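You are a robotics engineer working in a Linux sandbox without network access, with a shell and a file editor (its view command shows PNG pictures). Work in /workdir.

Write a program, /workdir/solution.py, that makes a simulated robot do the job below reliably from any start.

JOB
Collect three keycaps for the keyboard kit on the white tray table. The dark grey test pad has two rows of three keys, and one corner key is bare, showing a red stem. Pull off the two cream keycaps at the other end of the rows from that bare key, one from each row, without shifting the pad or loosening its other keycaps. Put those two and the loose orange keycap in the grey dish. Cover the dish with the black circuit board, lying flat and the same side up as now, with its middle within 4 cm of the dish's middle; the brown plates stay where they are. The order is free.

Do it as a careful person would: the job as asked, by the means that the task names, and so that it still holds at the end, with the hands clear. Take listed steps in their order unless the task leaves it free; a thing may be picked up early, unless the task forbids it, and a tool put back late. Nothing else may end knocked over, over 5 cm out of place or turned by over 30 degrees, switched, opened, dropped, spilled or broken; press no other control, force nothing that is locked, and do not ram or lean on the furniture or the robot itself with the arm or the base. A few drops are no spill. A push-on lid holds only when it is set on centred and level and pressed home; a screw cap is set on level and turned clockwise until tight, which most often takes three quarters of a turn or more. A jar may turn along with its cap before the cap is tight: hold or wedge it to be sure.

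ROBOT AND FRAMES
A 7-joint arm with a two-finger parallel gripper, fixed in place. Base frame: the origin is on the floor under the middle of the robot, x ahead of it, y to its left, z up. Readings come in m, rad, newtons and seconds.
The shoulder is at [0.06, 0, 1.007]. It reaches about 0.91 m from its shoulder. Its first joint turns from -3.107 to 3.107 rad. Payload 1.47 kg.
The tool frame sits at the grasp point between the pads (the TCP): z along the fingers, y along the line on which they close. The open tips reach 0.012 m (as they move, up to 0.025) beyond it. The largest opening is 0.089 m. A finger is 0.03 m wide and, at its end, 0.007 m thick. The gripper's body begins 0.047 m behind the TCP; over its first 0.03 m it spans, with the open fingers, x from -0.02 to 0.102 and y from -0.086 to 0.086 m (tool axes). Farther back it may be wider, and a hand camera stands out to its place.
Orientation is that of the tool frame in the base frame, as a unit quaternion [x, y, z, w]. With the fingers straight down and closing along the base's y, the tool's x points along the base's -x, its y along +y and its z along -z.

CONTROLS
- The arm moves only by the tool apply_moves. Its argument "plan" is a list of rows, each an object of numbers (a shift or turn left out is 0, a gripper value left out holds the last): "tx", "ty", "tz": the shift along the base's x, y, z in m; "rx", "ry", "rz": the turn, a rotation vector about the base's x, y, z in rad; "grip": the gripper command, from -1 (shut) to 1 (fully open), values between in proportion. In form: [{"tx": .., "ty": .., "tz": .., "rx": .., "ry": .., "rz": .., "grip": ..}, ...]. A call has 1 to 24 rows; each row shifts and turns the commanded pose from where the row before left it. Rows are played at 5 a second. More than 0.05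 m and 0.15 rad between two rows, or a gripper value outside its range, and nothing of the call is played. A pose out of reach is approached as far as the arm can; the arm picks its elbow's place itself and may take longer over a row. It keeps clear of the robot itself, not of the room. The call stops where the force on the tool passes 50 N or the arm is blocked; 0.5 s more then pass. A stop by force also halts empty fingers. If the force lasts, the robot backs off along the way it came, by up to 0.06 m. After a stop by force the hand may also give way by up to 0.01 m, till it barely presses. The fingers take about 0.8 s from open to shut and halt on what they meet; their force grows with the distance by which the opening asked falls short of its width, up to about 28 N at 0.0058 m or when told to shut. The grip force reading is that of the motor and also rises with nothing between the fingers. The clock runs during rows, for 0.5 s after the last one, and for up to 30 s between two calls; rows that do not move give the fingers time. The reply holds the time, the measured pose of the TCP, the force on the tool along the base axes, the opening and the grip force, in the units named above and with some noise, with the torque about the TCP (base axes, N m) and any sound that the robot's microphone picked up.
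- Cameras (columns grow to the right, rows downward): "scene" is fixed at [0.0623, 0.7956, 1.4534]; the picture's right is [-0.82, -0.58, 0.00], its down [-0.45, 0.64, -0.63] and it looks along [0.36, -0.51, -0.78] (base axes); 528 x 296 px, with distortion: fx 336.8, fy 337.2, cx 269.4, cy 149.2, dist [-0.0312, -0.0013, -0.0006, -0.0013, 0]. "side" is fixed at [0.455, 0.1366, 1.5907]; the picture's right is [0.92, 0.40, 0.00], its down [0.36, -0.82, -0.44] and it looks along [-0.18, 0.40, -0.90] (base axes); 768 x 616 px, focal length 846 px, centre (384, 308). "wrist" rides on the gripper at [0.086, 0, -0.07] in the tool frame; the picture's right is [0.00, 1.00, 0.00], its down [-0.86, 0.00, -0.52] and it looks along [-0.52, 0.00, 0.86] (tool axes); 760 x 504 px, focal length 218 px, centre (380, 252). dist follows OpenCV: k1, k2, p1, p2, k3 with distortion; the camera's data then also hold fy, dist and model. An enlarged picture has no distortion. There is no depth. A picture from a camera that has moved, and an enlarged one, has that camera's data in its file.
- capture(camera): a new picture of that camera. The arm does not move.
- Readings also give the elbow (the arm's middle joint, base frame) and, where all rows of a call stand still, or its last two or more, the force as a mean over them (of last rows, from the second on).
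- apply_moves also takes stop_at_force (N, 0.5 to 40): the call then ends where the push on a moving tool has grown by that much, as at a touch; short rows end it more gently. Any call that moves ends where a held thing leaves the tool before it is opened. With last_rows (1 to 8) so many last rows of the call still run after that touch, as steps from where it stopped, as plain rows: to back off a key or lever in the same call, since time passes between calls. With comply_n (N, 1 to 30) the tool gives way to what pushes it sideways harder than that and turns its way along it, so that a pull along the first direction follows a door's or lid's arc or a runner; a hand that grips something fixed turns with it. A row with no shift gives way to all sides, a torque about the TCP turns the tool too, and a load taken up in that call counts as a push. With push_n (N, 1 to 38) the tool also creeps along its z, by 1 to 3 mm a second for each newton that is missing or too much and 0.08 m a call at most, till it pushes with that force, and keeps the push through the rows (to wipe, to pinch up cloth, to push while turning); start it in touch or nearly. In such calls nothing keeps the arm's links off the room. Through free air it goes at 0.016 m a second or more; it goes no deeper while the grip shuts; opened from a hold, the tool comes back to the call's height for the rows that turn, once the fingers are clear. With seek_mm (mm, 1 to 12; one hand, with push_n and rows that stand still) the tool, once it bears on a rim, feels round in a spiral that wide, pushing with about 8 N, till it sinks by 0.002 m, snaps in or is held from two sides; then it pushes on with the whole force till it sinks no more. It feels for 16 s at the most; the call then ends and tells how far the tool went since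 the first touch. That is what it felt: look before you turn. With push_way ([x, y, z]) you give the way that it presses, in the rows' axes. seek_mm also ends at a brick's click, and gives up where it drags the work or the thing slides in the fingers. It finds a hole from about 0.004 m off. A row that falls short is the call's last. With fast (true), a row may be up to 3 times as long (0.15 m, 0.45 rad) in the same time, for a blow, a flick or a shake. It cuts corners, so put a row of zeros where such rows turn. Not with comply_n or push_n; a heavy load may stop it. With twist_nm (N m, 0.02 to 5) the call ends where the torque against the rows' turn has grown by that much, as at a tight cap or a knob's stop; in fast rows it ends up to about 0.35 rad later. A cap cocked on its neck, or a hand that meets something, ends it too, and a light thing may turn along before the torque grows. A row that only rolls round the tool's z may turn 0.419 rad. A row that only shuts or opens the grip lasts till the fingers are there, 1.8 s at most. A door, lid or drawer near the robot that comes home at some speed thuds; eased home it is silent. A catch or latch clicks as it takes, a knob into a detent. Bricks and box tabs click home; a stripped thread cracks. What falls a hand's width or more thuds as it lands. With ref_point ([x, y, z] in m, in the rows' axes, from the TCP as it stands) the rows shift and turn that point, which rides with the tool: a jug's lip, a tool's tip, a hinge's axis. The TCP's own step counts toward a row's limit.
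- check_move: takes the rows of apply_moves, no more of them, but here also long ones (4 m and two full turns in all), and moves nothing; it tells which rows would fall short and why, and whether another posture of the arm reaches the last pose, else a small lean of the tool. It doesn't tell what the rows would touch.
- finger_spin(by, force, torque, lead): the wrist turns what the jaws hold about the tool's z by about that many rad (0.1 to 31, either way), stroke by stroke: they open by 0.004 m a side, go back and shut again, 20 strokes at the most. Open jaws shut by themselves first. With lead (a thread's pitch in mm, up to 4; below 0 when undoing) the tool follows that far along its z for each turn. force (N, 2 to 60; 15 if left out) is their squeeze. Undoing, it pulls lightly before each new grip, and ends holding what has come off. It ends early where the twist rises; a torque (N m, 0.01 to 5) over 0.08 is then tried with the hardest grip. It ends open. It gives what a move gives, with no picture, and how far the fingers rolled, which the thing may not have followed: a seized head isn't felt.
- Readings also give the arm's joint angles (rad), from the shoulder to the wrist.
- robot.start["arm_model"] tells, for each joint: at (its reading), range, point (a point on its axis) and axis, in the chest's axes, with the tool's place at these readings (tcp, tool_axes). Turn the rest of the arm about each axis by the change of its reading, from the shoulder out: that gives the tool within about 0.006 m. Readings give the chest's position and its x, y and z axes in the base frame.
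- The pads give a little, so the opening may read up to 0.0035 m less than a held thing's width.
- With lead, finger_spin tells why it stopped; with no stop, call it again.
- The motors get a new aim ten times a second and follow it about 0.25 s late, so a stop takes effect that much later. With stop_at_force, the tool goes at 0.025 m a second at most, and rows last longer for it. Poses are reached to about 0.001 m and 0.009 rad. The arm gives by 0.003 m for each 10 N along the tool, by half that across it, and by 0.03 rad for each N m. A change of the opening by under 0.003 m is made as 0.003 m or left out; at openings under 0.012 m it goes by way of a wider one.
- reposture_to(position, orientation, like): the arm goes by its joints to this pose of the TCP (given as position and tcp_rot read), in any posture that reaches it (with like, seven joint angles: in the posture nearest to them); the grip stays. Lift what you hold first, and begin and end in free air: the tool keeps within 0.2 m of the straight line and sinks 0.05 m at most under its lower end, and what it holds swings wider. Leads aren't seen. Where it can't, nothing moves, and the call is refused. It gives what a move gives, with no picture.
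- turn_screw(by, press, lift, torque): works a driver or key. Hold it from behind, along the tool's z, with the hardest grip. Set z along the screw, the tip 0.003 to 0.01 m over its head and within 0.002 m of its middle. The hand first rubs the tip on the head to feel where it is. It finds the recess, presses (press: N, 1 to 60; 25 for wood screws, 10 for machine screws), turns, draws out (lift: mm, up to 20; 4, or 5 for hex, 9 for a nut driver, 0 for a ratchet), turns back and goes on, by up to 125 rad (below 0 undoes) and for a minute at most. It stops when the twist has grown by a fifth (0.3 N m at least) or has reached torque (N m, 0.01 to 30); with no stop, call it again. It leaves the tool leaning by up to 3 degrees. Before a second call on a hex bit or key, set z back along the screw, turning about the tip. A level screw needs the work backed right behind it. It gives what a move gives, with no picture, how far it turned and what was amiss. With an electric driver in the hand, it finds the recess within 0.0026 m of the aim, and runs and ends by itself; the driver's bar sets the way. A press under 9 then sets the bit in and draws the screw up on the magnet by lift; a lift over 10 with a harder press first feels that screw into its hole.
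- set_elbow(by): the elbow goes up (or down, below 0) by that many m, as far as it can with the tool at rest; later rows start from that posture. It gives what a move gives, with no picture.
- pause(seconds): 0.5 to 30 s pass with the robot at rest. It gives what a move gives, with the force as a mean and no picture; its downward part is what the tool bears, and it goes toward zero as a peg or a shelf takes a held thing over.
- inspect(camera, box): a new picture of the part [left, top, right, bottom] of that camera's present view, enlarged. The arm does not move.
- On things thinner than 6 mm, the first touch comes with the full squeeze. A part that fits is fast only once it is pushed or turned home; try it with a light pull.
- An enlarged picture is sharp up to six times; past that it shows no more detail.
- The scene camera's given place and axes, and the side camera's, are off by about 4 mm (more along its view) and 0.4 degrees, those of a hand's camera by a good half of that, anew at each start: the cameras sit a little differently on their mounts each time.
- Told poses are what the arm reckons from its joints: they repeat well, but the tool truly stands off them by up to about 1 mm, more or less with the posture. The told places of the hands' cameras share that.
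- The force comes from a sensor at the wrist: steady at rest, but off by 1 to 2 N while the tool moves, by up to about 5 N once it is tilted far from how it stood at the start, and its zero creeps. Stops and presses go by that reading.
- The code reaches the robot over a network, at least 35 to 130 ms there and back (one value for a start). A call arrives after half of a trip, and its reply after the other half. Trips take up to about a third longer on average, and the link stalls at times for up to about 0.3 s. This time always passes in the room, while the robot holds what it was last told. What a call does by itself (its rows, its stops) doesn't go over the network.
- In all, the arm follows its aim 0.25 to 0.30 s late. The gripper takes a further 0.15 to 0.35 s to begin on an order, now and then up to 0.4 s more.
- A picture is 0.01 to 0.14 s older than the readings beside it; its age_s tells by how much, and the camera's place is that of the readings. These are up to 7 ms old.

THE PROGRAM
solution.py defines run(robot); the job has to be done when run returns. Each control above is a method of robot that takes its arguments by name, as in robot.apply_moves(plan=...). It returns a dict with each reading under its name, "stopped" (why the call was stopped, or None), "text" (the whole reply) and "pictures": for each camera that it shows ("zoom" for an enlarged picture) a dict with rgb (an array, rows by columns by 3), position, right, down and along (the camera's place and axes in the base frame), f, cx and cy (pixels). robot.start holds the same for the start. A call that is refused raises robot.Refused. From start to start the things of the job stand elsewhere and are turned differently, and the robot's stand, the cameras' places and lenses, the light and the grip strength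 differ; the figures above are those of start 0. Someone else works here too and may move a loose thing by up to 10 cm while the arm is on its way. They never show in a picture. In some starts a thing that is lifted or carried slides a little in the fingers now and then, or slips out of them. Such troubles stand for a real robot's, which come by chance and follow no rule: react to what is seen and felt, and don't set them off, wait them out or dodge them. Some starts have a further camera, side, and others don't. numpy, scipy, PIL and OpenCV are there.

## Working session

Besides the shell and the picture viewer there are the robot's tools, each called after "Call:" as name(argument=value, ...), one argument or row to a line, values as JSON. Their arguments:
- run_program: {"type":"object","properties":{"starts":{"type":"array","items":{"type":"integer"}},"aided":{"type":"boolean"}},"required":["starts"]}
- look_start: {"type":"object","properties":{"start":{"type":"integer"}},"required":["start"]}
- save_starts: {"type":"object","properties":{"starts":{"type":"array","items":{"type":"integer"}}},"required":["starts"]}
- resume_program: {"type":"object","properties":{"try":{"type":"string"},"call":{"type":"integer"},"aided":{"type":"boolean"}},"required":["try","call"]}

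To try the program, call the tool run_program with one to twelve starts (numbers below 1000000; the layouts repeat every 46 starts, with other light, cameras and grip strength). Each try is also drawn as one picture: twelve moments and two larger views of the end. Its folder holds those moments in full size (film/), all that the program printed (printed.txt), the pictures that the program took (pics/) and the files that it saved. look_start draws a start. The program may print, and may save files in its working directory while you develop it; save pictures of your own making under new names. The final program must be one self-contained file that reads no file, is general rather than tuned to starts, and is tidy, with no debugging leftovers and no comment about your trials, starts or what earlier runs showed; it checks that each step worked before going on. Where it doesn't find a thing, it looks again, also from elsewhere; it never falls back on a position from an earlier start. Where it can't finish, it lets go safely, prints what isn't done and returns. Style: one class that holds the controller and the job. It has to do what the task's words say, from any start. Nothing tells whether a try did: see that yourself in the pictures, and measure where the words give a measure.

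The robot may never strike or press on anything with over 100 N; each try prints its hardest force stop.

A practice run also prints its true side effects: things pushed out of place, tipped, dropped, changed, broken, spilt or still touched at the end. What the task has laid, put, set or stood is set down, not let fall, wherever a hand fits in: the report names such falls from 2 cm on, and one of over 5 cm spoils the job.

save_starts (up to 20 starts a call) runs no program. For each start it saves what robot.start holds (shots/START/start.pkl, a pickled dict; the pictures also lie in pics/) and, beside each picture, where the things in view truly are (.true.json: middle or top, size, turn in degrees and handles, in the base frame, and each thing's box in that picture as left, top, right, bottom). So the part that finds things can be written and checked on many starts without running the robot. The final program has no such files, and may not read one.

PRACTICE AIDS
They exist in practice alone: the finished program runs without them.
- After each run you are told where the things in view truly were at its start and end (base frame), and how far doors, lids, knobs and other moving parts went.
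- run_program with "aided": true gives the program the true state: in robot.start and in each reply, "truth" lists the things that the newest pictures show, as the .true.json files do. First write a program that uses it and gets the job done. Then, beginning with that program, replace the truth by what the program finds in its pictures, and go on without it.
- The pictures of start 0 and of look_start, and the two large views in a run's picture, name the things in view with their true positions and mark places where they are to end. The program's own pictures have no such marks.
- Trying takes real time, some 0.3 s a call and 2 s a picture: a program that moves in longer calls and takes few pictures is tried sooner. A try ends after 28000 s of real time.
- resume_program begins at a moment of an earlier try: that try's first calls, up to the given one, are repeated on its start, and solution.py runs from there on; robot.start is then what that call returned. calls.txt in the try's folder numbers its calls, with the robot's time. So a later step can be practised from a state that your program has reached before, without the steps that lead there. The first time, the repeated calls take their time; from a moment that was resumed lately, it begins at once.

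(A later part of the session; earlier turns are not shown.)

```bash
cd /workdir; sed -n 840,1240p dev/sol.py
```

```text
            return False
        self.ease_grip()
        self.move(self.position + (self.carry_height() - self.tips[2]) * UP - 0.012 * self.pad[1][:, 0], step=0.005)
        return self.holding and self.move(self.lifted(self.tips, self.carry_height() + self.tip_reach(self.opening)),
                                          self.tool(self.yawed(self.heading)), step=0.02)

    def ease_grip(self):
        """A hard squeeze would fling a tapered cap if it slipped."""
        if self.opening - 0.002 > self.asked + 0.003:
            self.set_opening(self.opening - 0.002)

    def carry_height(self):
        """A height for the fingertips that lets a held cap just clear the keys."""
        if self.pad is None:
            return self.level + PAD_HEIGHT + KEY_HEIGHT + 0.011
        corners = self.pad[0] + self.lifted(self.rounded_box(KEY_PITCH * np.array([1.5, 1]), 0)) @ self.pad[1].T
        return corners[:, 2].max() + 0.011

    # ---------------------------------------------------------------- loose caps

    @staticmethod
    def orangeness(image):
        red, green, blue = np.moveaxis(np.log(image + 8), -1, 0)
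        return np.minimum(red - blue, 3.5 * (red - green)) - 2 * np.maximum(red - green - 0.85, 0)

    def pad_case(self):
        return self.pad[0] + self.pad[1] @ (PAD_MIDDLE - KEY_HEIGHT * UP), self.pad[1]

    def floor_at(self, point):
        """The height of whatever a small thing at this place lies on."""
        if self.dish and self.box_distance(point, self.dish, DISH_HALF) < 0:
            return self.level + DISH_FLOOR
        if self.pad and self.box_distance(point, self.pad_case(), PAD_HALF) < 0:
            middle, axes = self.pad_case()
            return middle[2] - (point - middle)[:2] @ axes[:2, 2] / axes[2, 2]
        if self.box_distance(point, self.plates, PLATES_HALF) < -0.004:
            return self.level + BOARD_HEIGHT
        return self.level

    def clearance(self, points, floor, others):
        """The distance of points from everything that stands higher than a floor."""
        things = [(-self.box_distance(points, self.tray, TRAY_HALF - TRAY_RIM_WIDTH), TRAY_RIM_HEIGHT),
                  (self.box_distance(points, self.plates, PLATES_HALF), BOARD_HEIGHT)]
        if self.dish:
            wall = np.maximum(self.box_distance(points, self.dish, DISH_HALF + 0.001),
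                              -self.box_distance(points, self.dish, DISH_HALF - DISH_WALL))
            things.append((wall, DISH_HEIGHT))
        if self.pad:
            things += [(self.box_distance(points, self.pad_case(), PAD_HALF), PAD_HEIGHT),
                       (self.box_distance(points, self.pad, KEY_PITCH * np.array([1.5, 1])), np.inf)]
        things += [(np.linalg.norm(points[..., :2] - other[:2], axis=-1) - 0.012, np.inf) for other in others]
        return np.min([distance for distance, height in things if self.level + height > floor + 0.002], 0)

    def finger_prints(self, opening):
        """Points along the edges of both fingertips, in the frame that tool() takes."""
        return np.array([(x, side * y, 0) for x in np.linspace(-0.5, 0.5, 7) * FINGER_WIDTH for side in (1, -1)
                         for y in (opening / 2, opening / 2 + FINGER_THICKNESS)])

    def spot_orange(self, view):
        """The orange cap's rough place in a wide view, or None."""
        places = self.grid(self.lifted(self.tray[0], self.level + 0.006), 0.25, 0.001)
        image, seen = self.sample(view, places)
        colour = cv2.blur(self.orangeness(image), (7, 7))
        ring = cv2.getStructuringElement(cv2.MORPH_ELLIPSE, (47, 47)).astype(np.float32)
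        ring[7:-7, 7:-7] = 0
        scores = cv2.erode(colour, np.ones((5, 5))) - cv2.filter2D(colour, -1, ring / ring.sum())
        scores *= seen & (self.box_distance(places, self.tray, TRAY_HALF) < -0.01)
        return places[np.unravel_index(np.argmax(scores), scores.shape)] if scores.max() > 0.55 else None

    def fit_cap(self, view, places, blot, floor):
        """Fit a cap's silhouette to a blot. Returns the overlap, the cap's foot and its yaw."""
        spacing, eye = np.linalg.norm(places[0, 1] - places[0, 0]), view["position"]
        corners = np.array([(x * width / 2, y * width / 2, z) for x in (1, -1) for y in (1, -1)
                            for width, z in ((CAP_WIDTH, 0), (CAP_TOP_WIDTH, CAP_HEIGHT))])
        start = self.lifted(places[blot].mean(0), floor)

        def mismatch(guess):
            rays = start + self.lifted(guess) / 1000 + corners @ self.yawed(guess[2] / 10).T - eye
            flat = eye[:2] + rays[:, :2] * (places[0, 0, 2] - eye[2]) / rays[:, 2:]
            hull = cv2.convexHull(np.round((flat - places[0, 0, :2]) / spacing * 16).astype(np.int32))
            shape = cv2.fillConvexPoly(np.zeros(blot.shape, np.uint8), hull, 1, cv2.LINE_8, 4) > 0
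            return 1 - (shape & blot).sum() / (shape | blot).sum()

        guess = min((np.array([0, 0, turn]) for turn in np.arange(0, 15.7, 1.5)), key=mismatch)
        fit = minimize(mismatch, guess, method="Nelder-Mead", options={
            "initial_simplex": guess + 1.5 * np.eye(4, 3, -1), "xatol": 0.05, "fatol": 1e-3})
        return 1 - fit.fun, start + self.lifted(fit.x) / 1000, fit.x[2] / 10

    def measure_orange(self, view, near):
        """The orange cap's foot and yaw in a close view, or None."""
        floor = self.floor_at(near)
        places = self.grid(self.lifted(near, floor + CAP_HEIGHT / 2), 0.035, 0.0003)
        image, seen = self.sample(view, places)
        colour = cv2.GaussianBlur(self.orangeness(image), (0, 0), 1) * seen
        colour *= self.box_distance(places, self.tray, TRAY_HALF) < -0.003
        blots = (colour > max(0.6 * np.percentile(colour, 98) + 0.1, 0.6)).astype(np.uint8)
        blots = cv2.morphologyEx(blots, cv2.MORPH_OPEN, np.ones((5, 5), np.uint8))
        contours = cv2.findContours(blots, cv2.RETR_EXTERNAL, cv2.CHAIN_APPROX_SIMPLE)[0]
        if not contours:
            return None
        blot = cv2.drawContours(np.zeros_like(blots), [max(contours, key=cv2.contourArea)], 0, 1, -1) > 0
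        overlap, foot, yaw = self.fit_cap(view, places, blot, floor)
        return (foot, yaw) if overlap > 0.65 else None

    def plan_grasp(self, foot, yaw, others, failed):
        """The grasp nearest to square and centred that leaves room for the fingers."""
        best = (np.inf,)
        for quarter in range(4):
            effort = 0.3 * self.wrist_turn(foot, yaw + quarter * np.pi / 2)[1]
            for skew in np.radians(np.arange(-45, 46, 5)):
                axes = self.yawed(yaw + quarter * np.pi / 2 + skew)
                opening = CAP_WIDTH * (np.cos(skew) + abs(np.sin(skew))) + 0.008
                for offset in np.arange(-0.01, 0.0101, 0.002):
                    place = foot + offset * axes[:, 0]
                    room = self.clearance(place + self.finger_prints(opening) @ axes.T, foot[2], others).min()
                    cost = (effort + 12 * abs(skew) + 400 * abs(offset) + 5000 * max(0.003 - room, 0)
                            + 100 * max(0.01 - room, 0) + 5000 * max(self.overreach(place + 0.025 * UP), 0))
                    cost += sum(20 for spot, turn in failed if np.linalg.norm(spot - place) < 0.005
                                and abs(self.wrap(turn - self.yaw_of(axes), np.pi)) < 0.3)
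                    if cost < best[0]:
                        best = (cost, place, axes, opening)
        return best[1:]

    def pick_cap(self, near, measure, failed):
        """Pick up the loose cap near a place. Returns whether it hangs in the fingers."""
        view = self.view_from_above(near, 0.07, 0.06)
        self.fit_tray(view)
        cap = measure(view, near)
        for _ in range(3):
            if cap is None:
                return False
            place, axes, opening = self.plan_grasp(*cap, [], failed)
            self.set_opening(0.06)
            if not self.travel(self.lifted(place, self.carry_height() + 0.03), self.tool(axes)):
                failed.append((place, self.yaw_of(axes)))
                return False
            planned, cap = cap, measure(self.look(cap[0], 0.045), cap[0])
            if cap is not None and np.linalg.norm(cap[0] - planned[0]) < 0.004:
                break
        else:
            return False
        failed.append((place, self.yaw_of(axes)))
        place = place + axes[:, 1] * ((cap[0] - planned[0]) @ axes[:, 1])
        self.set_opening(opening)
        above = place + (0.022 + self.tip_reach(opening)) * UP
        if not self.move(above, self.tool(axes), 0.01, 0.0007, guarded=True) or self.touch_down(place) > 0.006:
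            return False
        self.play([self.row(0.0005 * UP)])
        self.set_opening(0.008)
        if not self.holding:
            self.set_opening(opening)
            return False
        self.ease_grip()
        self.move(self.lifted(self.position, self.carry_height() + self.tip_reach(self.opening)), step=0.008)
        return self.holding

    def plan_release(self, opening):
        """The free place in the dish, in its own frame, and the tool's axes for letting go there."""
        middle, frame = self.dish
        others = [middle + frame @ spot for spot in self.in_dish]
        footprint = np.vstack([self.finger_prints(opening), self.finger_prints(0)])
        best = (np.inf,)
        for quarter in range(4):
            axes = frame @ self.yawed(quarter * np.pi / 2)
            effort = self.wrist_turn(middle, self.yaw_of(axes))[1]
            for spot in self.grid(np.zeros(3), 0.036, 0.003).reshape(-1, 3):
                place = middle + frame @ spot
                room = self.clearance(place + footprint @ axes.T, self.level + DISH_FLOOR, others).min()
                cost = (effort + 2000 * max(0.009 - room, 0) + 5000 * max(self.overreach(place + 0.03 * UP), 0)
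                        - (0 if others else 60 * np.linalg.norm(spot)))
                if cost < best[0] and self.box_distance(place, self.dish, DISH_HALF) < -0.015:
                    best = (cost, spot, axes)
        return best[1:]

    def carry(self, place, axes):
        """Take a held cap to above a place, low unless the pad's cord and plug are in the way."""
        height = self.carry_height()
        if self.pad:
            lead = self.pad[0] + self.pad[1] @ LEAD_MIDDLE, self.pad[1]
            if self.box_distance(np.linspace(self.position, place, 30), lead, LEAD_HALF).min() < 0.015:
                height = max(height, self.level + LEAD_HEIGHT + 0.006)
        height += self.tip_reach(self.opening)
        self.move(self.lifted(self.position, height), step=0.01)
        return self.holding and self.move(self.lifted(place, height), self.tool(axes), step=0.025)

    def put_in_dish(self):
        """Carry the held cap to the dish and set it down. Returns the last place of the cap."""
        release = self.opening + 0.007
        for attempt in range(5):
            spot, axes = self.plan_release(release)
            arrived = self.carry(self.dish[0] + self.dish[1] @ spot, axes)
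            if not self.holding:
                return self.tips
            drift = self.track_dish(self.views_of_dish())
            if drift is None:
                self.move(self.position, self.tool(self.yawed(self.heading + np.pi)))
                drift = self.track_dish([self.look()])
            if arrived and drift is not None and drift < 0.006:
                break
        self.touch_down(self.lifted(self.position, self.level + DISH_FLOOR), doubt=0.008)
        self.set_opening(release)
        self.move(self.position + 0.03 * UP, step=0.01)
        return self.tips

    # ----------------------------------------------------------------- the board

    def measure_board(self):
        """Measure the board's whole pose from two sides. Returns whether it was seen well."""
        middle, axes = self.board
        axes = self.easiest(middle, self.yawed(self.yaw_of(axes)))
        views = []
        for side in sorted((1, -1), key=lambda side: side * axes[:, 1] @ (middle - self.position)):
            place = middle + 0.02 * axes[:, 0] + side * 0.04 * axes[:, 1] + 0.12 * UP
            self.travel(self.within_reach(place), self.tool(axes))
            views.append(self.look(middle, 0.125))
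        score, pose = self.spot_board(views[1], middle, 0.04, 0.002, self.level + np.array([0.005, 0.018]))
        if score < 0.55:
            return False
        for _ in range(3):
            agreement, pose = self.fit_board(views, pose, may_tilt=True)
        if agreement > 0.6:
            self.board = pose
        return agreement > 0.6

    def find_board(self):
        if self.measure_board():
            return True
        for view in self.surveys():
            score, pose = self.spot_board(view, self.tray[0], 0.2, 0.003, self.level + np.array([0.005, 0.018]))
            if score > 0.65:
                self.board = pose
                if self.measure_board():
                    return True
        return False

    def lift_board(self, along):
        """Pinch the board by its long edges and lift it off the plates. Returns whether it is held.

        The hand leans a little: one finger comes down on the ledge that the plates leave along the
        straight edge, the other passes the plates and takes the stepped edge with its whole face.
        """
        middle, axes = self.board
        if self.tilt_of(axes) < np.radians(2):
            axes = self.yawed(self.yaw_of(axes))
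        lengthwise, across, normal = axes.T
        spot, lean = middle + along * lengthwise, np.radians(2)
        rotation = self.tool(self.easiest(spot, axes))
        self.set_opening(0.06)
        if not self.travel(spot + (0.025 + self.tip_reach(0.06)) * normal, rotation):
            return False
        view = self.look()
        agreement, pose = self.fit_board([view], (middle, axes))
        if agreement < 0.6 or np.linalg.norm((pose[0] - middle)[:2]) > 0.004:
            return False
        self.track_dish([view])
        self.move(spot + (0.008 + self.tip_reach(0.06)) * normal, rotation, step=0.01)
        error = self.touch_down(spot, normal)
        self.play([self.row(0.004 * normal)])
        if abs(error) > 0.0045:
            return False
        middle, spot = middle + error * normal, spot + error * normal
        rotation = Rotation.from_rotvec(-lean * lengthwise) * rotation
        tips = spot + 0.003 * across - (0.0006 + FULL_OPENING / 2 * np.tan(lean)) * normal
        self.set_opening(FULL_OPENING)
        self.move(tips + 0.005 * normal - self.tip_reach(FULL_OPENING) * rotation.apply(UP), rotation, 0.003, 0.0006)
        if self.feel(-normal, (self.tips - tips) @ normal, 0.0008):
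            return False
        self.set_opening(BOARD_WIDTH - 0.008)
        if not self.holds_board():
            self.set_opening(FULL_OPENING)
            return False
        middle = middle + ((self.tips - middle) @ across) * across
        self.grasp = self.rotation.inv().apply(middle - self.position), self.rotation.inv().as_matrix() @ axes
        rise = max(self.level + DISH_HEIGHT + 0.008 - self.tips[2], 0.006)
        self.play([self.row(rise * part * UP) for part in (0.15, 0.25, 0.3, 0.3)])
        return self.holds_board()

    def holds_board(self):
        return abs(self.opening - BOARD_WIDTH) < 0.003

    def held_board(self):
        return self.position + self.rotation.apply(self.grasp[0]), self.rotation.as_matrix() @ self.grasp[1]

    def plan_cover(self, axes):
        """Where to grip a board along its length, where to lay its middle, and how it is turned there."""
        middle, frame = self.dish
        frame = frame @ self.yawed(np.pi * (frame[:, 0] @ axes[:, 0] < 0))
        height = self.level + DISH_HEIGHT + 0.025
        points = self.lifted(self.along_outline(BOARD_OUTLINE, 0.01)[0])

        def cost(choice):
            along, shift = choice
            place = middle + shift * frame[:, 0]
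            room = self.clearance(place + points @ frame.T, self.level + DISH_HEIGHT, []).min()
            return (abs(along - 0.003) + abs(shift) + 10 * max(0.004 - room, 0)
                    + 20 * max(self.overreach(self.lifted(place + along * frame[:, 0], height)), 0))

        grips = np.arange(-0.045, 0.036, 0.004) if self.grasp is None else [-self.grasp[0] @ self.grasp[1][:, 0]]
        along, shift = min(((along, shift) for along in grips for shift in np.arange(-0.021, 0.022, 0.003)), key=cost)
        return along, middle + shift * frame[:, 0], frame

    def lay_board(self):
        """Carry the board just above the rim and set it down on the dish."""
        for _ in range(4):
            along, place, frame = self.plan_cover(self.held_board()[1])
            rotation = Rotation.from_matrix(frame @ self.grasp[1].T)
            self.move(self.lifted(place - rotation.apply(self.grasp[0]), self.position[2]), rotation, step=0.02)
            self.board = self.held_board()
            if not self.holds_board():
                return
            drift = self.track_dish(self.views_of_dish())
            if drift is None or drift < 0.01:
                break
        self.feel(-UP, self.tips[2] - self.level - DISH_HEIGHT + 0.006, 0.0015)
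        self.board = self.held_board()
        self.set_opening(BOARD_WIDTH + 0.006)
        self.move(self.position + 0.02 * UP, step=0.005)

    def dish_is_covered(self):
        middle, axes = self.board
        return (np.linalg.norm((middle - self.dish[0])[:2]) < 0.032 and self.tilt_of(axes) < np.radians(3)
                and abs(middle[2] - self.dish[0][2] - BOARD_THICKNESS) < 0.004)

    # ------------------------------------------------------------------- the job

    def deliver(self):
        """Put the held cap in the dish. Returns whether the dish then holds one more."""
        before = len(self.in_dish)
        self.put_in_dish()
        return self.find_dish() and len(self.in_dish) > before

    def collect_cream_caps(self):
        failed = []
        for attempt in range(9):
            view = self.find_pad()
            if view is None:
                return False
            capped = self.capped_ends(view)
            if not capped:
                return True
            if self.pull_cap(capped, failed):
                self.deliver()
        return False

    def collect_orange_cap(self):
        failed = []
        for attempt in range(6):
            near = next((place for place in map(self.spot_orange, self.surveys()) if place is not None), None)
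            if near is None:
                return False
            if self.box_distance(near, self.dish, DISH_HALF) < 0:
                return True
            if self.pick_cap(near, self.measure_orange, failed) and self.deliver():
                return True
        return False

    def cover_dish(self):
        for attempt in range(5):
            self.grasp = None
            if not self.find_board():
                return False
            if attempt:
                self.track_dish(self.views_of_dish())
                if self.dish_is_covered():
                    return True
            if self.lift_board(self.plan_cover(self.board[1])[0]):
                self.lay_board()
        return False

    def work(self):
        """Do the steps of the job. Returns what is left undone, or None."""
        if not self.find_tray():
            return "the tray with the circuit board was not found"
        if self.find_pad() is None:
            return "the test pad was not found"
        if self.measure_board():
            self.plates, self.level = self.board, self.board[0][2] - BOARD_HEIGHT
        if not self.find_dish():
            return "the dish was not found"
        if not self.collect_cream_caps():
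            return "the two cream keycaps are not both off the pad"
        if not self.collect_orange_cap():
            return "the orange keycap is not in the dish"
        if len(self.in_dish) < 3:
            return "the dish does not hold all three keycaps"
        if not self.cover_dish():
            return "the board does not lie flat on the middle of the dish"
        return None

    def withdraw(self):
        if self.level is not None:
            self.move(self.within_reach(self.lifted(self.position, max(self.level + 0.2, self.position[2]))))

    def run(self):
        undone = self.work()
        self.withdraw()
        print(f"Not done: {undone}." if undone else "Done.")


def run(robot):
    KeycapJob(robot).run()
```

```bash
cd /workdir; cat dev/hook.py dev/build.sh dev/lg.sh dev/pulls.sh dev/off.py; cat dev/x4.py
```

```text
# ======================= practice-only logging =======================
import time as _time, traceback as _tb
_LOG = open("log.txt", "w")
def _fmt(v):
    if isinstance(v, dict): return "view" if "rgb" in v else str(list(v))
    if isinstance(v, Rotation): return "R(%.0f,tilt %.1f)" % (np.degrees(KeycapJob.yaw_of((v*FINGERS_DOWN.inv()).as_matrix())), np.degrees(KeycapJob.tilt_of((v*FINGERS_DOWN.inv()).as_matrix())))
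    if isinstance(v, np.ndarray):
        if v.shape == (3, 3): return "A(%.1f,tilt %.1f)" % (np.degrees(KeycapJob.yaw_of(v)), np.degrees(KeycapJob.tilt_of(v)))
        return str(np.round(v, 4).tolist()) if v.size < 8 else "arr%s" % (v.shape,)
    if isinstance(v, (tuple, list)): return "(" + ",".join(_fmt(x) for x in v[:8]) + ")"
    if isinstance(v, (float, np.floating)): return "%.4f" % v
    return str(v)[:40]
class _Spy:
    WATCH = ("orange keycap", "grey test dish", "black circuit board", "six-key test pad", "keycap one", "keycap four", "keycap two", "keycap five", "brown stepped plate")
    def __init__(s, robot):
        s._r = robot; s.start = dict(robot.start)
        if "wrist" not in (s.start.get("pictures") or {}): s.start["pictures"] = {c: robot.capture(camera=c)["pictures"][c] for c in ("wrist", "scene")}
        s.start.setdefault("chest position", [0, 0, 1.0069])
        s.Refused = robot.Refused; s.n = 0; s.T = {}; s.see(robot.start)
    def see(s, o):
        for t in o.get("truth", []) or []:
            if t["name"] in s.WATCH and "centre" in t and not ("plate" in t["name"] and t["centre"][2] < 0.7425):
                v = (t["centre"], t.get("yaw"), t.get("tilt")); old = s.T.get(t["name"])
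                if old is None or np.abs(np.subtract(old[0], v[0])).max() > 0.0011 or abs((old[2] or 0)-(v[2] or 0)) > 1:
                    print("      TRUTH", t["name"], v, file=_LOG); s.T[t["name"]] = v
    def __getattr__(s, name):
        f = getattr(s._r, name)
        def call(**kw):
            o = f(**kw); s.n += 1
            if "position" in o:
                print("    #%d %s%s t%.0f p%s F%s M%s w%.4f g%.0f j7 %.2f%s%s" % (s.n, name[:5], len(kw.get("plan", [])) or "", o["clock"], o["position"], o.get("mean force", o["ft_force"]), o["wrist_torque"], o["gripper_width"], o["gripper_force"], o["joint angles"][6],
                      " STOP " + o["stopped"][:60] if o["stopped"] else "", "".join(" SOUND %s" % v for k, v in o.items() if "sound" in k or "heard" in k)), file=_LOG, flush=True)
            else: print("    #%d %s %s" % (s.n, name, kw), file=_LOG, flush=True)
            if "pop" in o.get("text", "") and not hasattr(s, "_said"): s._said = print("TEXT", [k for k in o], o["text"][-300:], file=_LOG)
            s.see(o); return o
        return call
def _trace(name):
    f = getattr(KeycapJob, name)
    def g(self, *a, **k):
        r = f(self, *a, **k); print("%s -> %s" % (name, _fmt(r)), file=_LOG, flush=True); return r
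    setattr(KeycapJob, name, g)
for _n in """match_outline fit_outline spot_pad fit_pad measure_pad capped_ends track_pad plan_pull pinch_cap rock_cap_loose pull_cap spot_orange fit_cap plan_grasp pick_cap plan_release
 put_in_dish track_dish touch_down measure_board lift_board plan_cover lay_board dish_is_covered find_tray dish_contents find_dish deliver carry""".split():
    if hasattr(KeycapJob, _n): _trace(_n)
_pinch = KeycapJob.pinch_cap
def _p(self, key, outward, *a):
    print("plan_way ->", "along" if abs(outward @ self.pad[1][:, 0]) > 0.9 else "across", file=_LOG); return _pinch(self, key, outward, *a)
KeycapJob.pinch_cap = _p
def run(robot):
    job = KeycapJob(_Spy(robot))
    try: globals().get("_main", KeycapJob.run)(job)
    except Exception: print("".join(l for l in _tb.format_exc().splitlines(True) if "solution.py" in l or not l.startswith(" ")))
    print("t=%.0f calls=%d level=%s" % (job.reading["clock"], job.robot.n, job.level))
#!/bin/sh
# usage: build.sh [extra.py]  -> solution.py with logging
cd /workdir; cat dev/sol.py dev/hook.py $1 > solution.py; python3 -m py_compile solution.py && echo built
#!/bin/sh
# usage: lg.sh run [from_call to_call]  : compact log
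r=$(ls -d /workdir/runs/$1* | tail -1)
if [ -z "$2" ]; then awk '/^    #/{n=$1; if ($0 ~ /SOUND|left the tool/) {s=$0; sub(/.*(SOUND|STOP)/,"",s); print "   " n " " substr(s,1,50)}; next} /^match_outline|^fit_outline/{next} {print n, $0}' $r/log.txt | cut -c1-170
else awk -v a=$2 -v b=$3 '/^    #/{n=substr($1,2)+0} n>=a && n<=b' $r/log.txt | sed 's/stopped in row/row/; s/the force on the tool changed by as much/touch/' | cut -c1-190; fi
#!/bin/sh
# usage: pulls.sh RUNPREFIX : one line per pull
for r in /workdir/runs/$1*; do echo "== $(basename $r)"; awk '
/^    #/{n=$1; if(on){ if ($0 ~ /SOUND/){s=$0; sub(/.*SOUND /,"",s); gsub(/ /,"",s); line=line " " n ":" s}; if ($0 ~ /left the tool/) line=line " " n ":LEFT"; w=$0; sub(/.* w0/,"w0",w); sub(/ j7.*/,"",w)}; next}
/^plan_pull/{on=1; k=($0 ~ /-0.019, -0.0095/)?"four":"one"; l=$0; sub(/.*\],/,"",l); line=n " " k " lean" substr(l,1,4); tilt=0; next}
on && /^plan_way/{line=line " " $3}
on && /TRUTH six-key/{t=$NF+0; if(t>tilt)tilt=t}
on && /^touch_down/{line=line " err" $3*1000}
on && /^pinch_cap/{line=line " pinch=" $3 "(" w ")"}
on && /^rock_cap/{line=line " rock=" $3 "(" w ")"}
on && /^pull_cap/{print line, "padtilt", tilt, "=>", $3; on=0}' $r/log.txt; done
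import sys,time,types; sys.path.insert(0,'/workdir/dev')
from dat import *
from common import load,pic
from sol import *
np.set_printoptions(suppress=True,precision=4,linewidth=200)
def job(i=0):
    s,T=load(i); return KeycapJob(types.SimpleNamespace(start=s))

import json as _json, pickle as _pk
def _main(job):
    rng = np.random.default_rng(int(abs(job.position[0]) * 1e5) + int(job.robot.start["pictures"]["wrist"]["rgb"].mean() * 100))
    job.find_tray(); job.find_pad()
    if job.measure_board(): job.plates, job.level = job.board, job.board[0][2] - BOARD_HEIGHT
    job.find_dish()
    shots = []
    def record(name, near):
        for kind in ("wide", "top"):
            if kind == "wide": view = job.view_from_above(job.lifted(near, job.level), 0.15, 0.11)
            else:
                t = job.lifted(job.robot.T[name][0], job.level) + job.lifted(rng.normal(0, 0.002, 2))
                axes = job.easiest(t, job.yawed(job.heading))
                job.set_opening(0.05)
                job.travel(job.within_reach(t + 0.07 * axes[:, 0] + 0.085 * UP), job.tool(axes))
                view = job.look(t, 0.04)
            shots.append(dict(kind=kind, name=name, near=near, view=view, truth=dict(job.robot.T), state={k: getattr(job, k) for k in ("level", "tray", "plates", "board", "dish", "pad")}))
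    def scatter(name):
        mode = rng.integers(6)
        mid = (job.pad[0] + job.dish[0]) / 2
        spot = [job.pad[0] - 0.045 * job.pad[1][:, 0], job.dish[0], job.board[0], mid, mid, mid][mode] + job.lifted(rng.uniform(-1, 1, 2)) * (0.02 if mode < 3 else 0.12)
        if job.box_distance(spot, job.tray, TRAY_HALF) > -0.04: spot = mid
        axes = job.yawed(job.heading + rng.uniform(-0.7, 0.7))
        tilt = rng.choice([0, 0.6, 1.0])
        rot = Rotation.from_rotvec(tilt * axes[:, 1]) * job.tool(axes)
        job.move(job.lifted(job.position, job.level + 0.1))
        job.move(job.within_reach(job.lifted(spot, job.level + 0.1)), rot)
        job.move(job.lifted(job.position, job.level + 0.075), guarded=True)
        near = job.tips
        job.set_opening(0.04)
        job.move(job.position + 0.03 * UP)
        record(name, near)
        print(name, "mode", mode, "tilt", tilt, job.robot.T[name])
    failed = []
    for attempt in range(6):
        capped = job.capped_ends(job.find_pad())
        if not capped: break
        ok = job.pull_cap(capped, failed)
        name = "keycap one" if failed[-1][0][1] > 0 else "keycap four"
        if ok: scatter(name)
        else: print("pull failed", name)
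    record("orange keycap", np.array(job.robot.T["orange keycap"][0]))
    _pk.dump(shots, open("shots.pkl", "wb"))
```

```bash
cd /workdir; sh dev/pulls.sh 042; sh dev/lg.sh 042_start3 40 82
```

```text
== 042_start10
#34 one lean0.45 across err0.1 pinch=True(w0.0180 g27) #46:pop rock=True(w0.0180 g28) padtilt 0 => True
#67 four lean0.45 along err-0.2 pinch=True(w0.0176 g28) #80:pop,click #81:LEFT rock=False(w0.0108 g0) padtilt 2 => False
#87 four lean0.26 across err-0.2 pinch=True(w0.0172 g25) rock=True(w0.0172 g24) padtilt 0 => True
== 042_start14
#33 one lean0.45 across err-1.2 pinch=True(w0.0178 g28) #45:pop rock=True(w0.0178 g28) padtilt 0 => True
#66 four lean0.45 along err-0.7 pinch=True(w0.0175 g28) #80:pop,click #80:LEFT rock=False(w0.0109 g0) padtilt 2 => False
== 042_start3
#33 four lean0.45 along err0 pinch=True(w0.0179 g28) #46:pop rock=True(w0.0179 g28) #55:LEFT padtilt 0 => False
#58 one lean0.45 along err-0.4 pinch=True(w0.0179 g28) #72:pop rock=True(w0.0179 g28) #79:LEFT padtilt 2 => False
    #40 apply2 t56 p[0.5381, 0.4578, 0.7903] F[0.1, 0.0, 0.1] M[0.0, 0.02, 0.0] w0.0227 g0 j7 -0.61
    #41 apply19 t59 p[0.5413, 0.4589, 0.786] F[-0.9, -0.1, 0.5] M[0.0, -0.09, 0.0] w0.0227 g0 j7 -0.62 STOP row 11: touch 
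touch_down -> -0.0000
    #42 apply1 t60 p[0.5413, 0.459, 0.7859] F[-1.3, 0.8, 1.9] M[0.0, -0.07, -0.01] w0.0227 g0 j7 -0.62
    #43 apply2 t62 p[0.5414, 0.4577, 0.785] F[-0.71, -0.36, 1.22] M[-0.03, -0.03, 0.0] w0.0179 g28 j7 -0.62
pinch_cap -> True
    #44 apply3 t63 p[0.5413, 0.4578, 0.7847] F[-1.8, -2.4, 5.1] M[-0.15, 0.05, 0.0] w0.0179 g28 j7 -0.62
    #45 apply3 t64 p[0.5395, 0.4582, 0.785] F[0.2, -1.3, 5.4] M[-0.11, 0.24, -0.02] w0.0179 g27 j7 -0.55
      TRUTH keycap four ([0.552, 0.466, 0.766], 0.0, 3)
    #46 apply3 t66 p[0.5392, 0.4593, 0.7846] F[0.3, -0.6, 5.0] M[-0.01, 0.02, -0.03] w0.0179 g28 j7 -0.51 SOUND pop
TEXT ['stopped', 'text', 'clock', 'position', 'tcp_rot', 'ft_force', 'wrist_torque', 'gripper_width', 'gripper_force', 'joint angles', 'elbow', "joints allow a turn about the tool's z of", '
joint angles: [1.36, 0.812, -0.604, 1.768, -0.079, 0.321, -0.513]
elbow: [0.14, 0.2311, 1.1771]
joints allow a turn about the tool's z of: [4.363, -3.142]
chest position: [-0.0, -0.0002, 1.007]
chest axes: [[1.0, 0.0, 0.0001], [0.0, 1.0, 0.0001], [-0.0001, -0.0001, 1.0]]
heard: pop
      TRUTH keycap four ([0.552, 0.467, 0.766], 0.0, 5)
      TRUTH six-key test pad ([0.571, 0.502, 0.751], 1.0, 0)
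      TRUTH keycap five ([0.572, 0.467, 0.765], 1.0, 0)
      TRUTH keycap two ([0.571, 0.486, 0.765], 1.0, 0)
    #47 apply1 t66 p[0.5388, 0.4591, 0.7846] F[1.4, 1.2, 3.0] M[0.02, 0.02, -0.01] w0.0179 g28 j7 -0.51
    #48 apply3 t68 p[0.5405, 0.4578, 0.7876] F[0.0, -0.9, 0.0] M[0.07, 0.01, 0.03] w0.0179 g28 j7 -0.61
      TRUTH keycap four ([0.552, 0.465, 0.768], 0.0, 1)
      TRUTH six-key test pad ([0.57, 0.5, 0.751], 1.0, 0)
      TRUTH keycap five ([0.571, 0.465, 0.765], 1.0, 0)
      TRUTH keycap two ([0.57, 0.484, 0.765], 1.0, 0)
    #49 apply2 t69 p[0.5403, 0.458, 0.789] F[-0.4, 0.1, 0.6] M[0.0, -0.01, 0.0] w0.0179 g28 j7 -0.61
    #50 pause t70 p[0.5404, 0.4579, 0.7889] F[-0.2, 0.16, 0.44] M[-0.01, -0.02, -0.01] w0.0179 g28 j7 -0.61
    #51 apply2 t71 p[0.5403, 0.4581, 0.792] F[0.1, -0.2, -0.2] M[0.02, 0.0, 0.01] w0.0179 g28 j7 -0.61
      TRUTH keycap four ([0.552, 0.465, 0.772], 0.0, 1)
    #52 pause t72 p[0.5404, 0.4582, 0.7922] F[0.11, -0.13, -0.12] M[0.01, 0.01, 0.01] w0.0179 g28 j7 -0.61
rock_cap_loose -> True
    #53 apply2 t73 p[0.5404, 0.4582, 0.7921] F[0.1, -0.12, -0.12] M[0.02, 0.01, 0.01] w0.0179 g17 j7 -0.61
    #54 apply5 t75 p[0.5286, 0.4579, 0.8029] F[0.0, 0.1, 0.2] M[-0.01, 0.01, -0.01] w0.0179 g16 j7 -0.59
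      TRUTH keycap four ([0.54, 0.465, 0.783], 0.0, 0)
    #55 apply5 t76 p[0.5376, 0.458, 0.8056] F[-0.2, -0.1, 0.4] M[0.01, -0.03, 0.0] w0.0160 g0 j7 -0.86 STOP row 4: the held thing left the tool; the commande
      TRUTH keycap four ([0.509, 0.471, 0.744], 175.0, 180)
pull_cap -> False
    #56 apply2 t77 p[0.538, 0.4577, 0.8252] F[-0.3, -0.3, 0.1] M[0.05, -0.04, 0.0] w0.0160 g0 j7 -0.86
    #57 apply14 t81 p[0.5344, 0.4747, 0.848] F[-0.1, -0.2, 0.2] M[0.03, -0.02, -0.01] w0.0160 g0 j7 0.58
    #58 inspect {'camera': 'wrist', 'box': [309, 120, 451, 262]}
track_pad -> True
capped_ends -> ([-0.019, 0.0095])
plan_pull -> ([-0.019, 0.0095],[-1.0, -0.0042, 0.0008],[-0.0041, 0.9999, 0.0115],0.4538)
plan_way -> along
    #59 apply2 t82 p[0.5346, 0.4745, 0.8479] F[-0.14, -0.27, -0.02] M[0.04, -0.03, 0.0] w0.0227 g0 j7 0.58
    #60 apply16 t86 p[0.5252, 0.4915, 0.8143] F[-0.4, -0.2, 0.5] M[0.02, -0.03, 0.02] w0.0227 g0 j7 2.16
    #61 apply2 t87 p[0.5269, 0.4909, 0.812] F[0.3, 0.0, 0.3] M[0.0, 0.05, 0.0] w0.0227 g0 j7 2.15
    #62 inspect {'camera': 'wrist', 'box': [297, 172, 413, 296]}
track_pad -> True
    #63 apply4 t89 p[0.5369, 0.4921, 0.7933] F[-0.8, -0.2, 0.3] M[0.03, -0.08, 0.01] w0.0227 g0 j7 2.16
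    #64 pause t90 p[0.5368, 0.4921, 0.7935] F[-0.64, -0.16, 0.39] M[0.03, -0.06, 0.01] w0.0227 g0 j7 2.16
    #65 apply2 t91 p[0.5381, 0.4922, 0.7901] F[-0.1, 0.1, 0.2] M[-0.02, 0.0, -0.01] w0.0227 g0 j7 2.16
    #66 apply19 t94 p[0.5412, 0.4926, 0.7859] F[0.1, -0.3, 1.0] M[0.03, 0.04, 0.02] w0.0227 g0 j7 2.15 STOP row 13: touch 
touch_down -> -0.0004
    #67 apply1 t95 p[0.5412, 0.4927, 0.7859] F[-0.3, -0.2, 2.4] M[-0.02, 0.01, 0.0] w0.0227 g0 j7 2.16
    #68 apply2 t97 p[0.541, 0.4914, 0.7851] F[-0.44, 0.3, 1.34] M[-0.05, -0.01, 0.02] w0.0179 g28 j7 2.15
pinch_cap -> True
    #69 apply3 t98 p[0.5414, 0.4917, 0.7847] F[-2.9, -1.7, 6.3] M[-0.12, 0.06, 0.02] w0.0179 g28 j7 2.16
      TRUTH keycap one ([0.553, 0.484, 0.765], 0.0, 0)
      TRUTH keycap two ([0.572, 0.484, 0.764], 0.0, 0)
    #70 apply3 t100 p[0.5401, 0.4921, 0.7849] F[-0.5, -0.4, 4.9] M[-0.03, 0.29, 0.04] w0.0179 g28 j7 2.18
      TRUTH keycap one ([0.552, 0.485, 0.766], 0.0, 3)
      TRUTH six-key test pad ([0.572, 0.501, 0.752], 0.0, 0)
      TRUTH keycap two ([0.572, 0.485, 0.766], 0.0, 0)
    #71 apply3 t101 p[0.5388, 0.4921, 0.785] F[-2.1, -1.0, 6.0] M[-0.12, 0.32, 0.03] w0.0179 g28 j7 2.20
      TRUTH six-key test pad ([0.571, 0.501, 0.753], 0.0, 2)
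      TRUTH keycap two ([0.571, 0.485, 0.767], 0.0, 2)
      TRUTH keycap five ([0.571, 0.466, 0.767], 0.0, 2)
    #72 apply3 t102 p[0.5382, 0.4915, 0.7848] F[-1.1, -1.4, 6.0] M[-0.09, 0.02, -0.01] w0.0179 g28 j7 2.23 SOUND pop
      TRUTH keycap one ([0.552, 0.484, 0.766], -1.0, 7)
      TRUTH six-key test pad ([0.571, 0.5, 0.751], 1.0, 0)
      TRUTH keycap two ([0.571, 0.484, 0.765], 1.0, 0)
      TRUTH keycap five ([0.572, 0.465, 0.765], 1.0, 0)
    #73 apply1 t103 p[0.5379, 0.4915, 0.7849] F[1.4, -0.6, 2.3] M[-0.02, -0.08, 0.01] w0.0179 g28 j7 2.23
    #74 apply3 t104 p[0.5399, 0.492, 0.7873] F[-0.4, -1.0, 0.1] M[-0.01, -0.01, -0.01] w0.0179 g28 j7 2.16
      TRUTH keycap one ([0.551, 0.485, 0.767], 0.0, 2)
      TRUTH keycap five ([0.57, 0.466, 0.765], 0.0, 0)
    #75 apply2 t105 p[0.5399, 0.4925, 0.7887] F[-0.1, -0.4, 0.2] M[0.03, 0.0, 0.01] w0.0179 g28 j7 2.16
      TRUTH keycap one ([0.551, 0.485, 0.769], 0.0, 1)
    #76 pause t106 p[0.5399, 0.4924, 0.7885] F[-0.19, -0.27, 0.18] M[0.02, -0.01, 0.01] w0.0179 g28 j7 2.16
    #77 apply2 t107 p[0.5398, 0.4922, 0.7929] F[-0.7, 0.1, 0.2] M[-0.02, -0.07, -0.01] w0.0179 g28 j7 2.16
      TRUTH keycap one ([0.551, 0.485, 0.773], 0.0, 1)
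    #78 pause t108 p[0.5398, 0.4922, 0.7927] F[-0.58, 0.1, 0.31] M[-0.02, -0.06, -0.01] w0.0179 g28 j7 2.16
rock_cap_loose -> True
    #79 apply2 t110 p[0.5398, 0.4922, 0.7927] F[-0.57, 0.16, 0.29] M[-0.02, -0.04, -0.02] w0.0148 g9 j7 2.16 STOP row 2: the held thing left the tool; the commande
      TRUTH keycap one ([0.551, 0.484, 0.77], 0.0, 18)
    #80 apply5 t111 p[0.528, 0.4926, 0.8034] F[0.1, -0.3, 0.3] M[0.05, 0.03, 0.02] w0.0148 g9 j7 2.17
      TRUTH keycap one ([0.539, 0.485, 0.78], 0.0, 18)
pull_cap -> False
    #81 apply2 t112 p[0.5278, 0.492, 0.8243] F[-0.1, 0.0, 0.1] M[0.0, 0.0, 0.0] w0.0148 g9 j7 2.17
      TRUTH keycap one ([0.539, 0.484, 0.801], 0.0, 18)
    #82 apply16 t116 p[0.5357, 0.4755, 0.8495] F[-0.5, 0.2, 0.0] M[-0.02, -0.07, 0.0] w0.0148 g9 j7 0.59
      TRUTH keycap one ([0.543, 0.475, 0.824], 90.0, 8)
```

```bash
cd /workdir; sh dev/lg.sh 042_start10 72 84; sh dev/lg.sh 042_start14 72 82
```

```text
    #72 pause t103 p[0.5232, 0.418, 0.7927] F[-0.44, 0.01, -0.33] M[0.05, -0.02, -0.01] w0.0220 g0 j7 -2.87
    #73 apply2 t104 p[0.5228, 0.4193, 0.7902] F[-0.1, 0.2, 0.0] M[-0.03, 0.01, 0.01] w0.0220 g0 j7 -2.87
    #74 apply19 t107 p[0.5233, 0.4221, 0.7857] F[-0.1, -0.2, 0.0] M[0.06, 0.02, 0.0] w0.0220 g0 j7 -2.87 STOP row 12: touch 
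touch_down -> -0.0002
    #75 apply1 t108 p[0.5233, 0.4221, 0.7857] F[-0.5, -0.5, 1.9] M[0.05, 0.02, -0.01] w0.0220 g0 j7 -2.87
    #76 apply2 t110 p[0.5233, 0.4223, 0.7847] F[0.01, -0.67, 1.2] M[-0.08, -0.04, -0.05] w0.0176 g28 j7 -2.86
      TRUTH keycap four ([0.514, 0.431, 0.765], 100.0, 2)
pinch_cap -> True
    #77 apply3 t111 p[0.5233, 0.4223, 0.7843] F[-2.6, -2.2, 6.4] M[-0.19, 0.02, -0.02] w0.0176 g28 j7 -2.83
    #78 apply3 t112 p[0.5234, 0.4202, 0.7851] F[-1.4, -1.6, 6.4] M[-0.35, -0.06, -0.06] w0.0176 g28 j7 -2.82
      TRUTH keycap four ([0.514, 0.431, 0.765], 100.0, 5)
    #79 apply3 t114 p[0.5237, 0.4193, 0.7854] F[-1.3, -1.4, 6.7] M[-0.39, -0.02, -0.01] w0.0176 g28 j7 -2.79
      TRUTH six-key test pad ([0.476, 0.445, 0.753], 99.0, 2)
      TRUTH keycap five ([0.511, 0.45, 0.767], 99.0, 2)
      TRUTH keycap two ([0.492, 0.447, 0.767], 99.0, 2)
    #80 apply3 t115 p[0.5247, 0.4186, 0.7844] F[-0.8, -0.6, 5.7] M[0.01, 0.03, 0.0] w0.0072 g7 j7 -2.79 SOUND pop, click
      TRUTH keycap four ([0.514, 0.434, 0.762], 100.0, 1)
      TRUTH six-key test pad ([0.476, 0.446, 0.751], 100.0, 0)
      TRUTH keycap five ([0.51, 0.453, 0.765], 100.0, 0)
      TRUTH keycap two ([0.491, 0.449, 0.765], 100.0, 0)
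    #81 apply1 t116 p[0.5229, 0.4187, 0.7842] F[-0.1, 0.0, 0.5] M[-0.02, 0.0, 0.0] w0.0108 g0 j7 -2.79 STOP row 1: the held thing left the tool; the commande
    #82 apply3 t117 p[0.5223, 0.4215, 0.7887] F[-0.1, -0.1, 0.3] M[0.04, -0.02, -0.02] w0.0108 g1 j7 -2.67
      TRUTH keycap four ([0.513, 0.434, 0.765], 99.0, 0)
    #83 apply2 t118 p[0.5224, 0.4215, 0.7892] F[0.1, 0.1, 0.3] M[0.0, 0.03, 0.02] w0.0108 g0 j7 -2.67
rock_cap_loose -> False
    #84 apply5 t120 p[0.5241, 0.4107, 0.8113] F[-0.2, 0.1, -0.2] M[0.01, -0.01, 0.0] w0.0108 g0 j7 -2.68
      TRUTH keycap four ([0.513, 0.434, 0.767], 100.0, 0)
pull_cap -> False
    #72 pause t97 p[0.4362, 0.407, 0.7937] F[-0.05, 0.08, 0.05] M[-0.03, -0.01, -0.01] w0.0220 g0 j7 -0.39
    #73 apply2 t98 p[0.4382, 0.4069, 0.7911] F[0.1, -0.1, 0.1] M[0.0, 0.01, 0.01] w0.0220 g0 j7 -0.39
    #74 apply19 t102 p[0.4408, 0.4064, 0.7859] F[-0.2, 0.1, 0.5] M[-0.02, 0.01, 0.0] w0.0220 g0 j7 -0.39 STOP row 13: touch 
touch_down -> -0.0007
    #75 apply1 t103 p[0.4408, 0.4064, 0.7858] F[-0.2, -0.1, 2.3] M[-0.05, 0.0, -0.01] w0.0220 g0 j7 -0.39
    #76 apply2 t104 p[0.4408, 0.4071, 0.7851] F[-0.48, -0.47, 1.46] M[-0.01, 0.15, 0.0] w0.0175 g28 j7 -0.40
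      TRUTH keycap four ([0.452, 0.415, 0.764], 1.0, 2)
pinch_cap -> True
    #77 apply3 t106 p[0.4409, 0.4072, 0.7847] F[-2.2, -3.3, 7.6] M[-0.09, 0.2, 0.02] w0.0171 g28 j7 -0.40
    #78 apply3 t107 p[0.4388, 0.4073, 0.7852] F[-1.0, -0.9, 6.2] M[-0.11, 0.28, 0.0] w0.0171 g28 j7 -0.31
      TRUTH keycap four ([0.451, 0.415, 0.765], 1.0, 5)
      TRUTH six-key test pad ([0.47, 0.45, 0.753], 1.0, 2)
      TRUTH keycap five ([0.47, 0.415, 0.767], 1.0, 2)
      TRUTH keycap two ([0.47, 0.434, 0.767], 1.0, 2)
    #79 apply3 t108 p[0.4378, 0.4076, 0.7856] F[-1.2, -1.4, 8.0] M[-0.13, 0.34, 0.0] w0.0175 g28 j7 -0.26
      TRUTH keycap four ([0.451, 0.416, 0.766], 1.0, 7)
    #80 apply3 t110 p[0.4367, 0.4085, 0.7838] F[-0.4, -0.2, 0.9] M[-0.01, -0.04, 0.0] w0.0109 g0 j7 -0.21 STOP row 3: the held thing left the tool; the commande SOUND pop, click
      TRUTH keycap four ([0.457, 0.417, 0.763], 1.0, 0)
      TRUTH six-key test pad ([0.474, 0.452, 0.751], 3.0, 0)
      TRUTH keycap five ([0.476, 0.417, 0.765], 3.0, 0)
      TRUTH keycap two ([0.475, 0.436, 0.765], 3.0, 0)
    #81 apply1 t111 p[0.4366, 0.4088, 0.7867] F[0.0, 0.0, 0.4] M[-0.02, -0.01, 0.0] w0.0109 g1 j7 -0.21
      TRUTH keycap four ([0.457, 0.417, 0.765], 1.0, 0)
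    #82 apply3 t112 p[0.44, 0.4092, 0.7903] F[0.3, 0.0, -0.1] M[-0.01, 0.02, 0.0] w0.0109 g0 j7 -0.39
      TRUTH keycap four ([0.457, 0.417, 0.767], 3.0, 0)
```

```bash
cd /workdir; sh dev/lg.sh 042_start10 40 52; for r in 033 034 035 036 037 038 039 040 041; do sh dev/pulls.sh $r; done 2>/dev/null | grep -v '^$' | cut -c1-170
```

```text
    #40 pause t60 p[0.4818, 0.4191, 0.7929] F[0.27, -0.27, 0.35] M[0.01, 0.07, 0.01] w0.0224 g0 j7 -0.59
    #41 apply2 t60 p[0.4831, 0.4187, 0.7907] F[0.1, -0.3, 0.2] M[0.02, 0.04, 0.02] w0.0224 g0 j7 -0.59
    #42 apply19 t64 p[0.4858, 0.4192, 0.7858] F[0.2, 0.1, 0.4] M[-0.01, 0.02, 0.02] w0.0224 g0 j7 -0.59 STOP row 12: touch 
touch_down -> 0.0001
    #43 apply1 t64 p[0.4857, 0.4193, 0.7857] F[0.1, -0.2, 1.8] M[-0.05, 0.03, 0.01] w0.0224 g0 j7 -0.59
    #44 apply2 t66 p[0.4857, 0.4196, 0.7849] F[-0.93, 0.72, 1.07] M[0.02, 0.07, 0.01] w0.0180 g27 j7 -0.60
pinch_cap -> True
    #45 apply3 t68 p[0.4857, 0.4196, 0.7844] F[-4.8, -1.1, 5.7] M[-0.06, 0.14, 0.02] w0.0180 g28 j7 -0.60
    #46 apply3 t69 p[0.4845, 0.4194, 0.7844] F[-3.2, -0.6, 6.1] M[-0.06, 0.11, 0.03] w0.0180 g28 j7 -0.50 SOUND pop
TEXT ['stopped', 'text', 'clock', 'position', 'tcp_rot', 'ft_force', 'wrist_torque', 'gripper_width', 'gripper_force', 'joint angles', 'elbow', "joints allow a turn about the tool's z of", '
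joint angles: [1.342, 0.595, -0.552, 2.087, -0.323, 0.143, -0.503]
elbow: [0.1322, 0.19, 1.2249]
joints allow a turn about the tool's z of: [4.712, -3.142]
chest position: [-0.0, -0.0, 1.007]
chest axes: [[1.0, 0.0, 0.0002], [0.0, 1.0, 0.0001], [-0.0002, -0.0001, 1.0]]
heard: pop
      TRUTH keycap one ([0.495, 0.429, 0.766], 100.0, 3)
    #47 apply1 t70 p[0.4845, 0.4193, 0.7844] F[-1.5, 0.2, 2.8] M[0.03, 0.05, 0.05] w0.0180 g28 j7 -0.50
    #48 apply3 t71 p[0.4852, 0.4187, 0.7868] F[0.1, -0.6, 0.2] M[0.0, 0.03, 0.02] w0.0180 g28 j7 -0.59
      TRUTH keycap one ([0.495, 0.428, 0.767], 100.0, 0)
    #49 apply2 t72 p[0.4853, 0.4185, 0.7881] F[0.1, -0.4, 0.3] M[0.01, 0.03, 0.01] w0.0180 g28 j7 -0.59
      TRUTH keycap one ([0.495, 0.428, 0.769], 100.0, 0)
    #50 pause t73 p[0.4852, 0.4185, 0.7879] F[0.16, -0.12, 0.28] M[0.0, 0.04, 0.01] w0.0180 g28 j7 -0.59
    #51 apply2 t74 p[0.4851, 0.4187, 0.7918] F[0.1, -0.3, -0.2] M[0.03, 0.02, 0.03] w0.0180 g28 j7 -0.59
      TRUTH keycap one ([0.495, 0.428, 0.772], 100.0, 0)
    #52 pause t75 p[0.4852, 0.4187, 0.7915] F[0.14, -0.3, -0.11] M[0.03, 0.04, 0.03] w0.0180 g28 j7 -0.59
rock_cap_loose -> True
== 033_start0
#20 four lean0.45 err0.3 #30:click pinch=False(w0.0221 g0) padtilt 6 => False
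#35 four lean0.45 err-2 pinch=True(w0.0180 g28) #50:click,click rock=False(w0.0163 g28) #51:pop,click,click,click #52:pop #55:click rock=False(w0.0156 g16) padtilt 20 => 
#72 four lean0.45 err-2.6 #82:click,click pinch=True(w0.0180 g28) rock=True(w0.0180 g28) padtilt 0 => True
#101 one lean0.26 err-2.2 pinch=True(w0.0173 g28) rock=True(w0.0173 g28) padtilt 0 => True
== 033_start26
#20 four lean0.45 err-2.1 pinch=True(w0.0173 g28) #31:pop,click #32:click #35:LEFT #36:click rock=False(w0.0115 g1) rock=True(w0.0112 g0) padtilt 3 => True
#53 four lean0.45 err-2.4 pinch=True(w0.0180 g28) rock=True(w0.0180 g28) padtilt 0 => True
#79 one lean0.45 err-2.2 pinch=True(w0.0180 g28) #91:pop rock=True(w0.0180 g28) padtilt 0 => True
== 033_start4
#20 four lean0.45 err2 pinch=True(w0.0179 g23) #31:pop rock=True(w0.0179 g24) padtilt 0 => True
#46 one lean0.26 err2.2 pinch=True(w0.0175 g19) #57:pop rock=True(w0.0175 g20) padtilt 0 => True
== 033_start8
#21 four lean0.45 err-1.2 pinch=True(w0.0181 g16) #34:pop #34:LEFT rock=True(w0.0141 g0) padtilt 3 => True
#49 one lean0.45 err-1.4 #58:click,click pinch=True(w0.0181 g17) #59:pop rock=True(w0.0181 g16) #64:LEFT padtilt 0 => True
#77 four lean0.45 err-1.5 pinch=True(w0.0181 g17) rock=True(w0.0181 g17) padtilt 0 => True
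#105 one lean0.26 err8.9 pinch=False(w0.0221 g0) padtilt 0 => False
#116 one lean0.45 err-1.6 pinch=True(w0.0181 g16) rock=True(w0.0172 g15) #131:LEFT padtilt 0 => True
== 034_start26
== 035_start8
== 036_start8
== 037_start4
== 038_start4
== 039_start4
== 040_start4
== 041_start10
#25 one lean0.45 err-3.9 pinch=True(w0.0180 g28) #35:pop rock=True(w0.0180 g28) padtilt 0 => True
#53 four lean0.45 err-3.5 pinch=True(w0.0180 g28) #66:pop rock=False(w0.0100 g0) #67:LEFT padtilt 4 => False
#71 four lean0.26 err-3.1 pinch=True(w0.0176 g25) rock=True(w0.0172 g25) padtilt 0 => True
== 041_start12
#24 four lean0.45 err0.5 pinch=True(w0.0180 g19) #35:pop rock=True(w0.0180 g18) padtilt 0 => True
#53 one lean0.26 err10.8 pinch=False(w0.0223 g0) padtilt 0 => False
#63 one lean0.26 err10.4 pinch=False(w0.0223 g0) padtilt 0 => False
#73 one lean0.45 err0 pinch=True(w0.0180 g28) rock=False(w0.0180 g28) #91:pop rock=True(w0.0152 g15) padtilt 6 => True
== 041_start5
#24 one lean0.45 err-1.5 pinch=True(w0.0181 g23) #34:pop rock=True(w0.0181 g24) padtilt 0 => True
#52 four lean0.45 err-2.2 pinch=True(w0.0181 g23) #62:pop rock=True(w0.0181 g23) padtilt 0 => True
```

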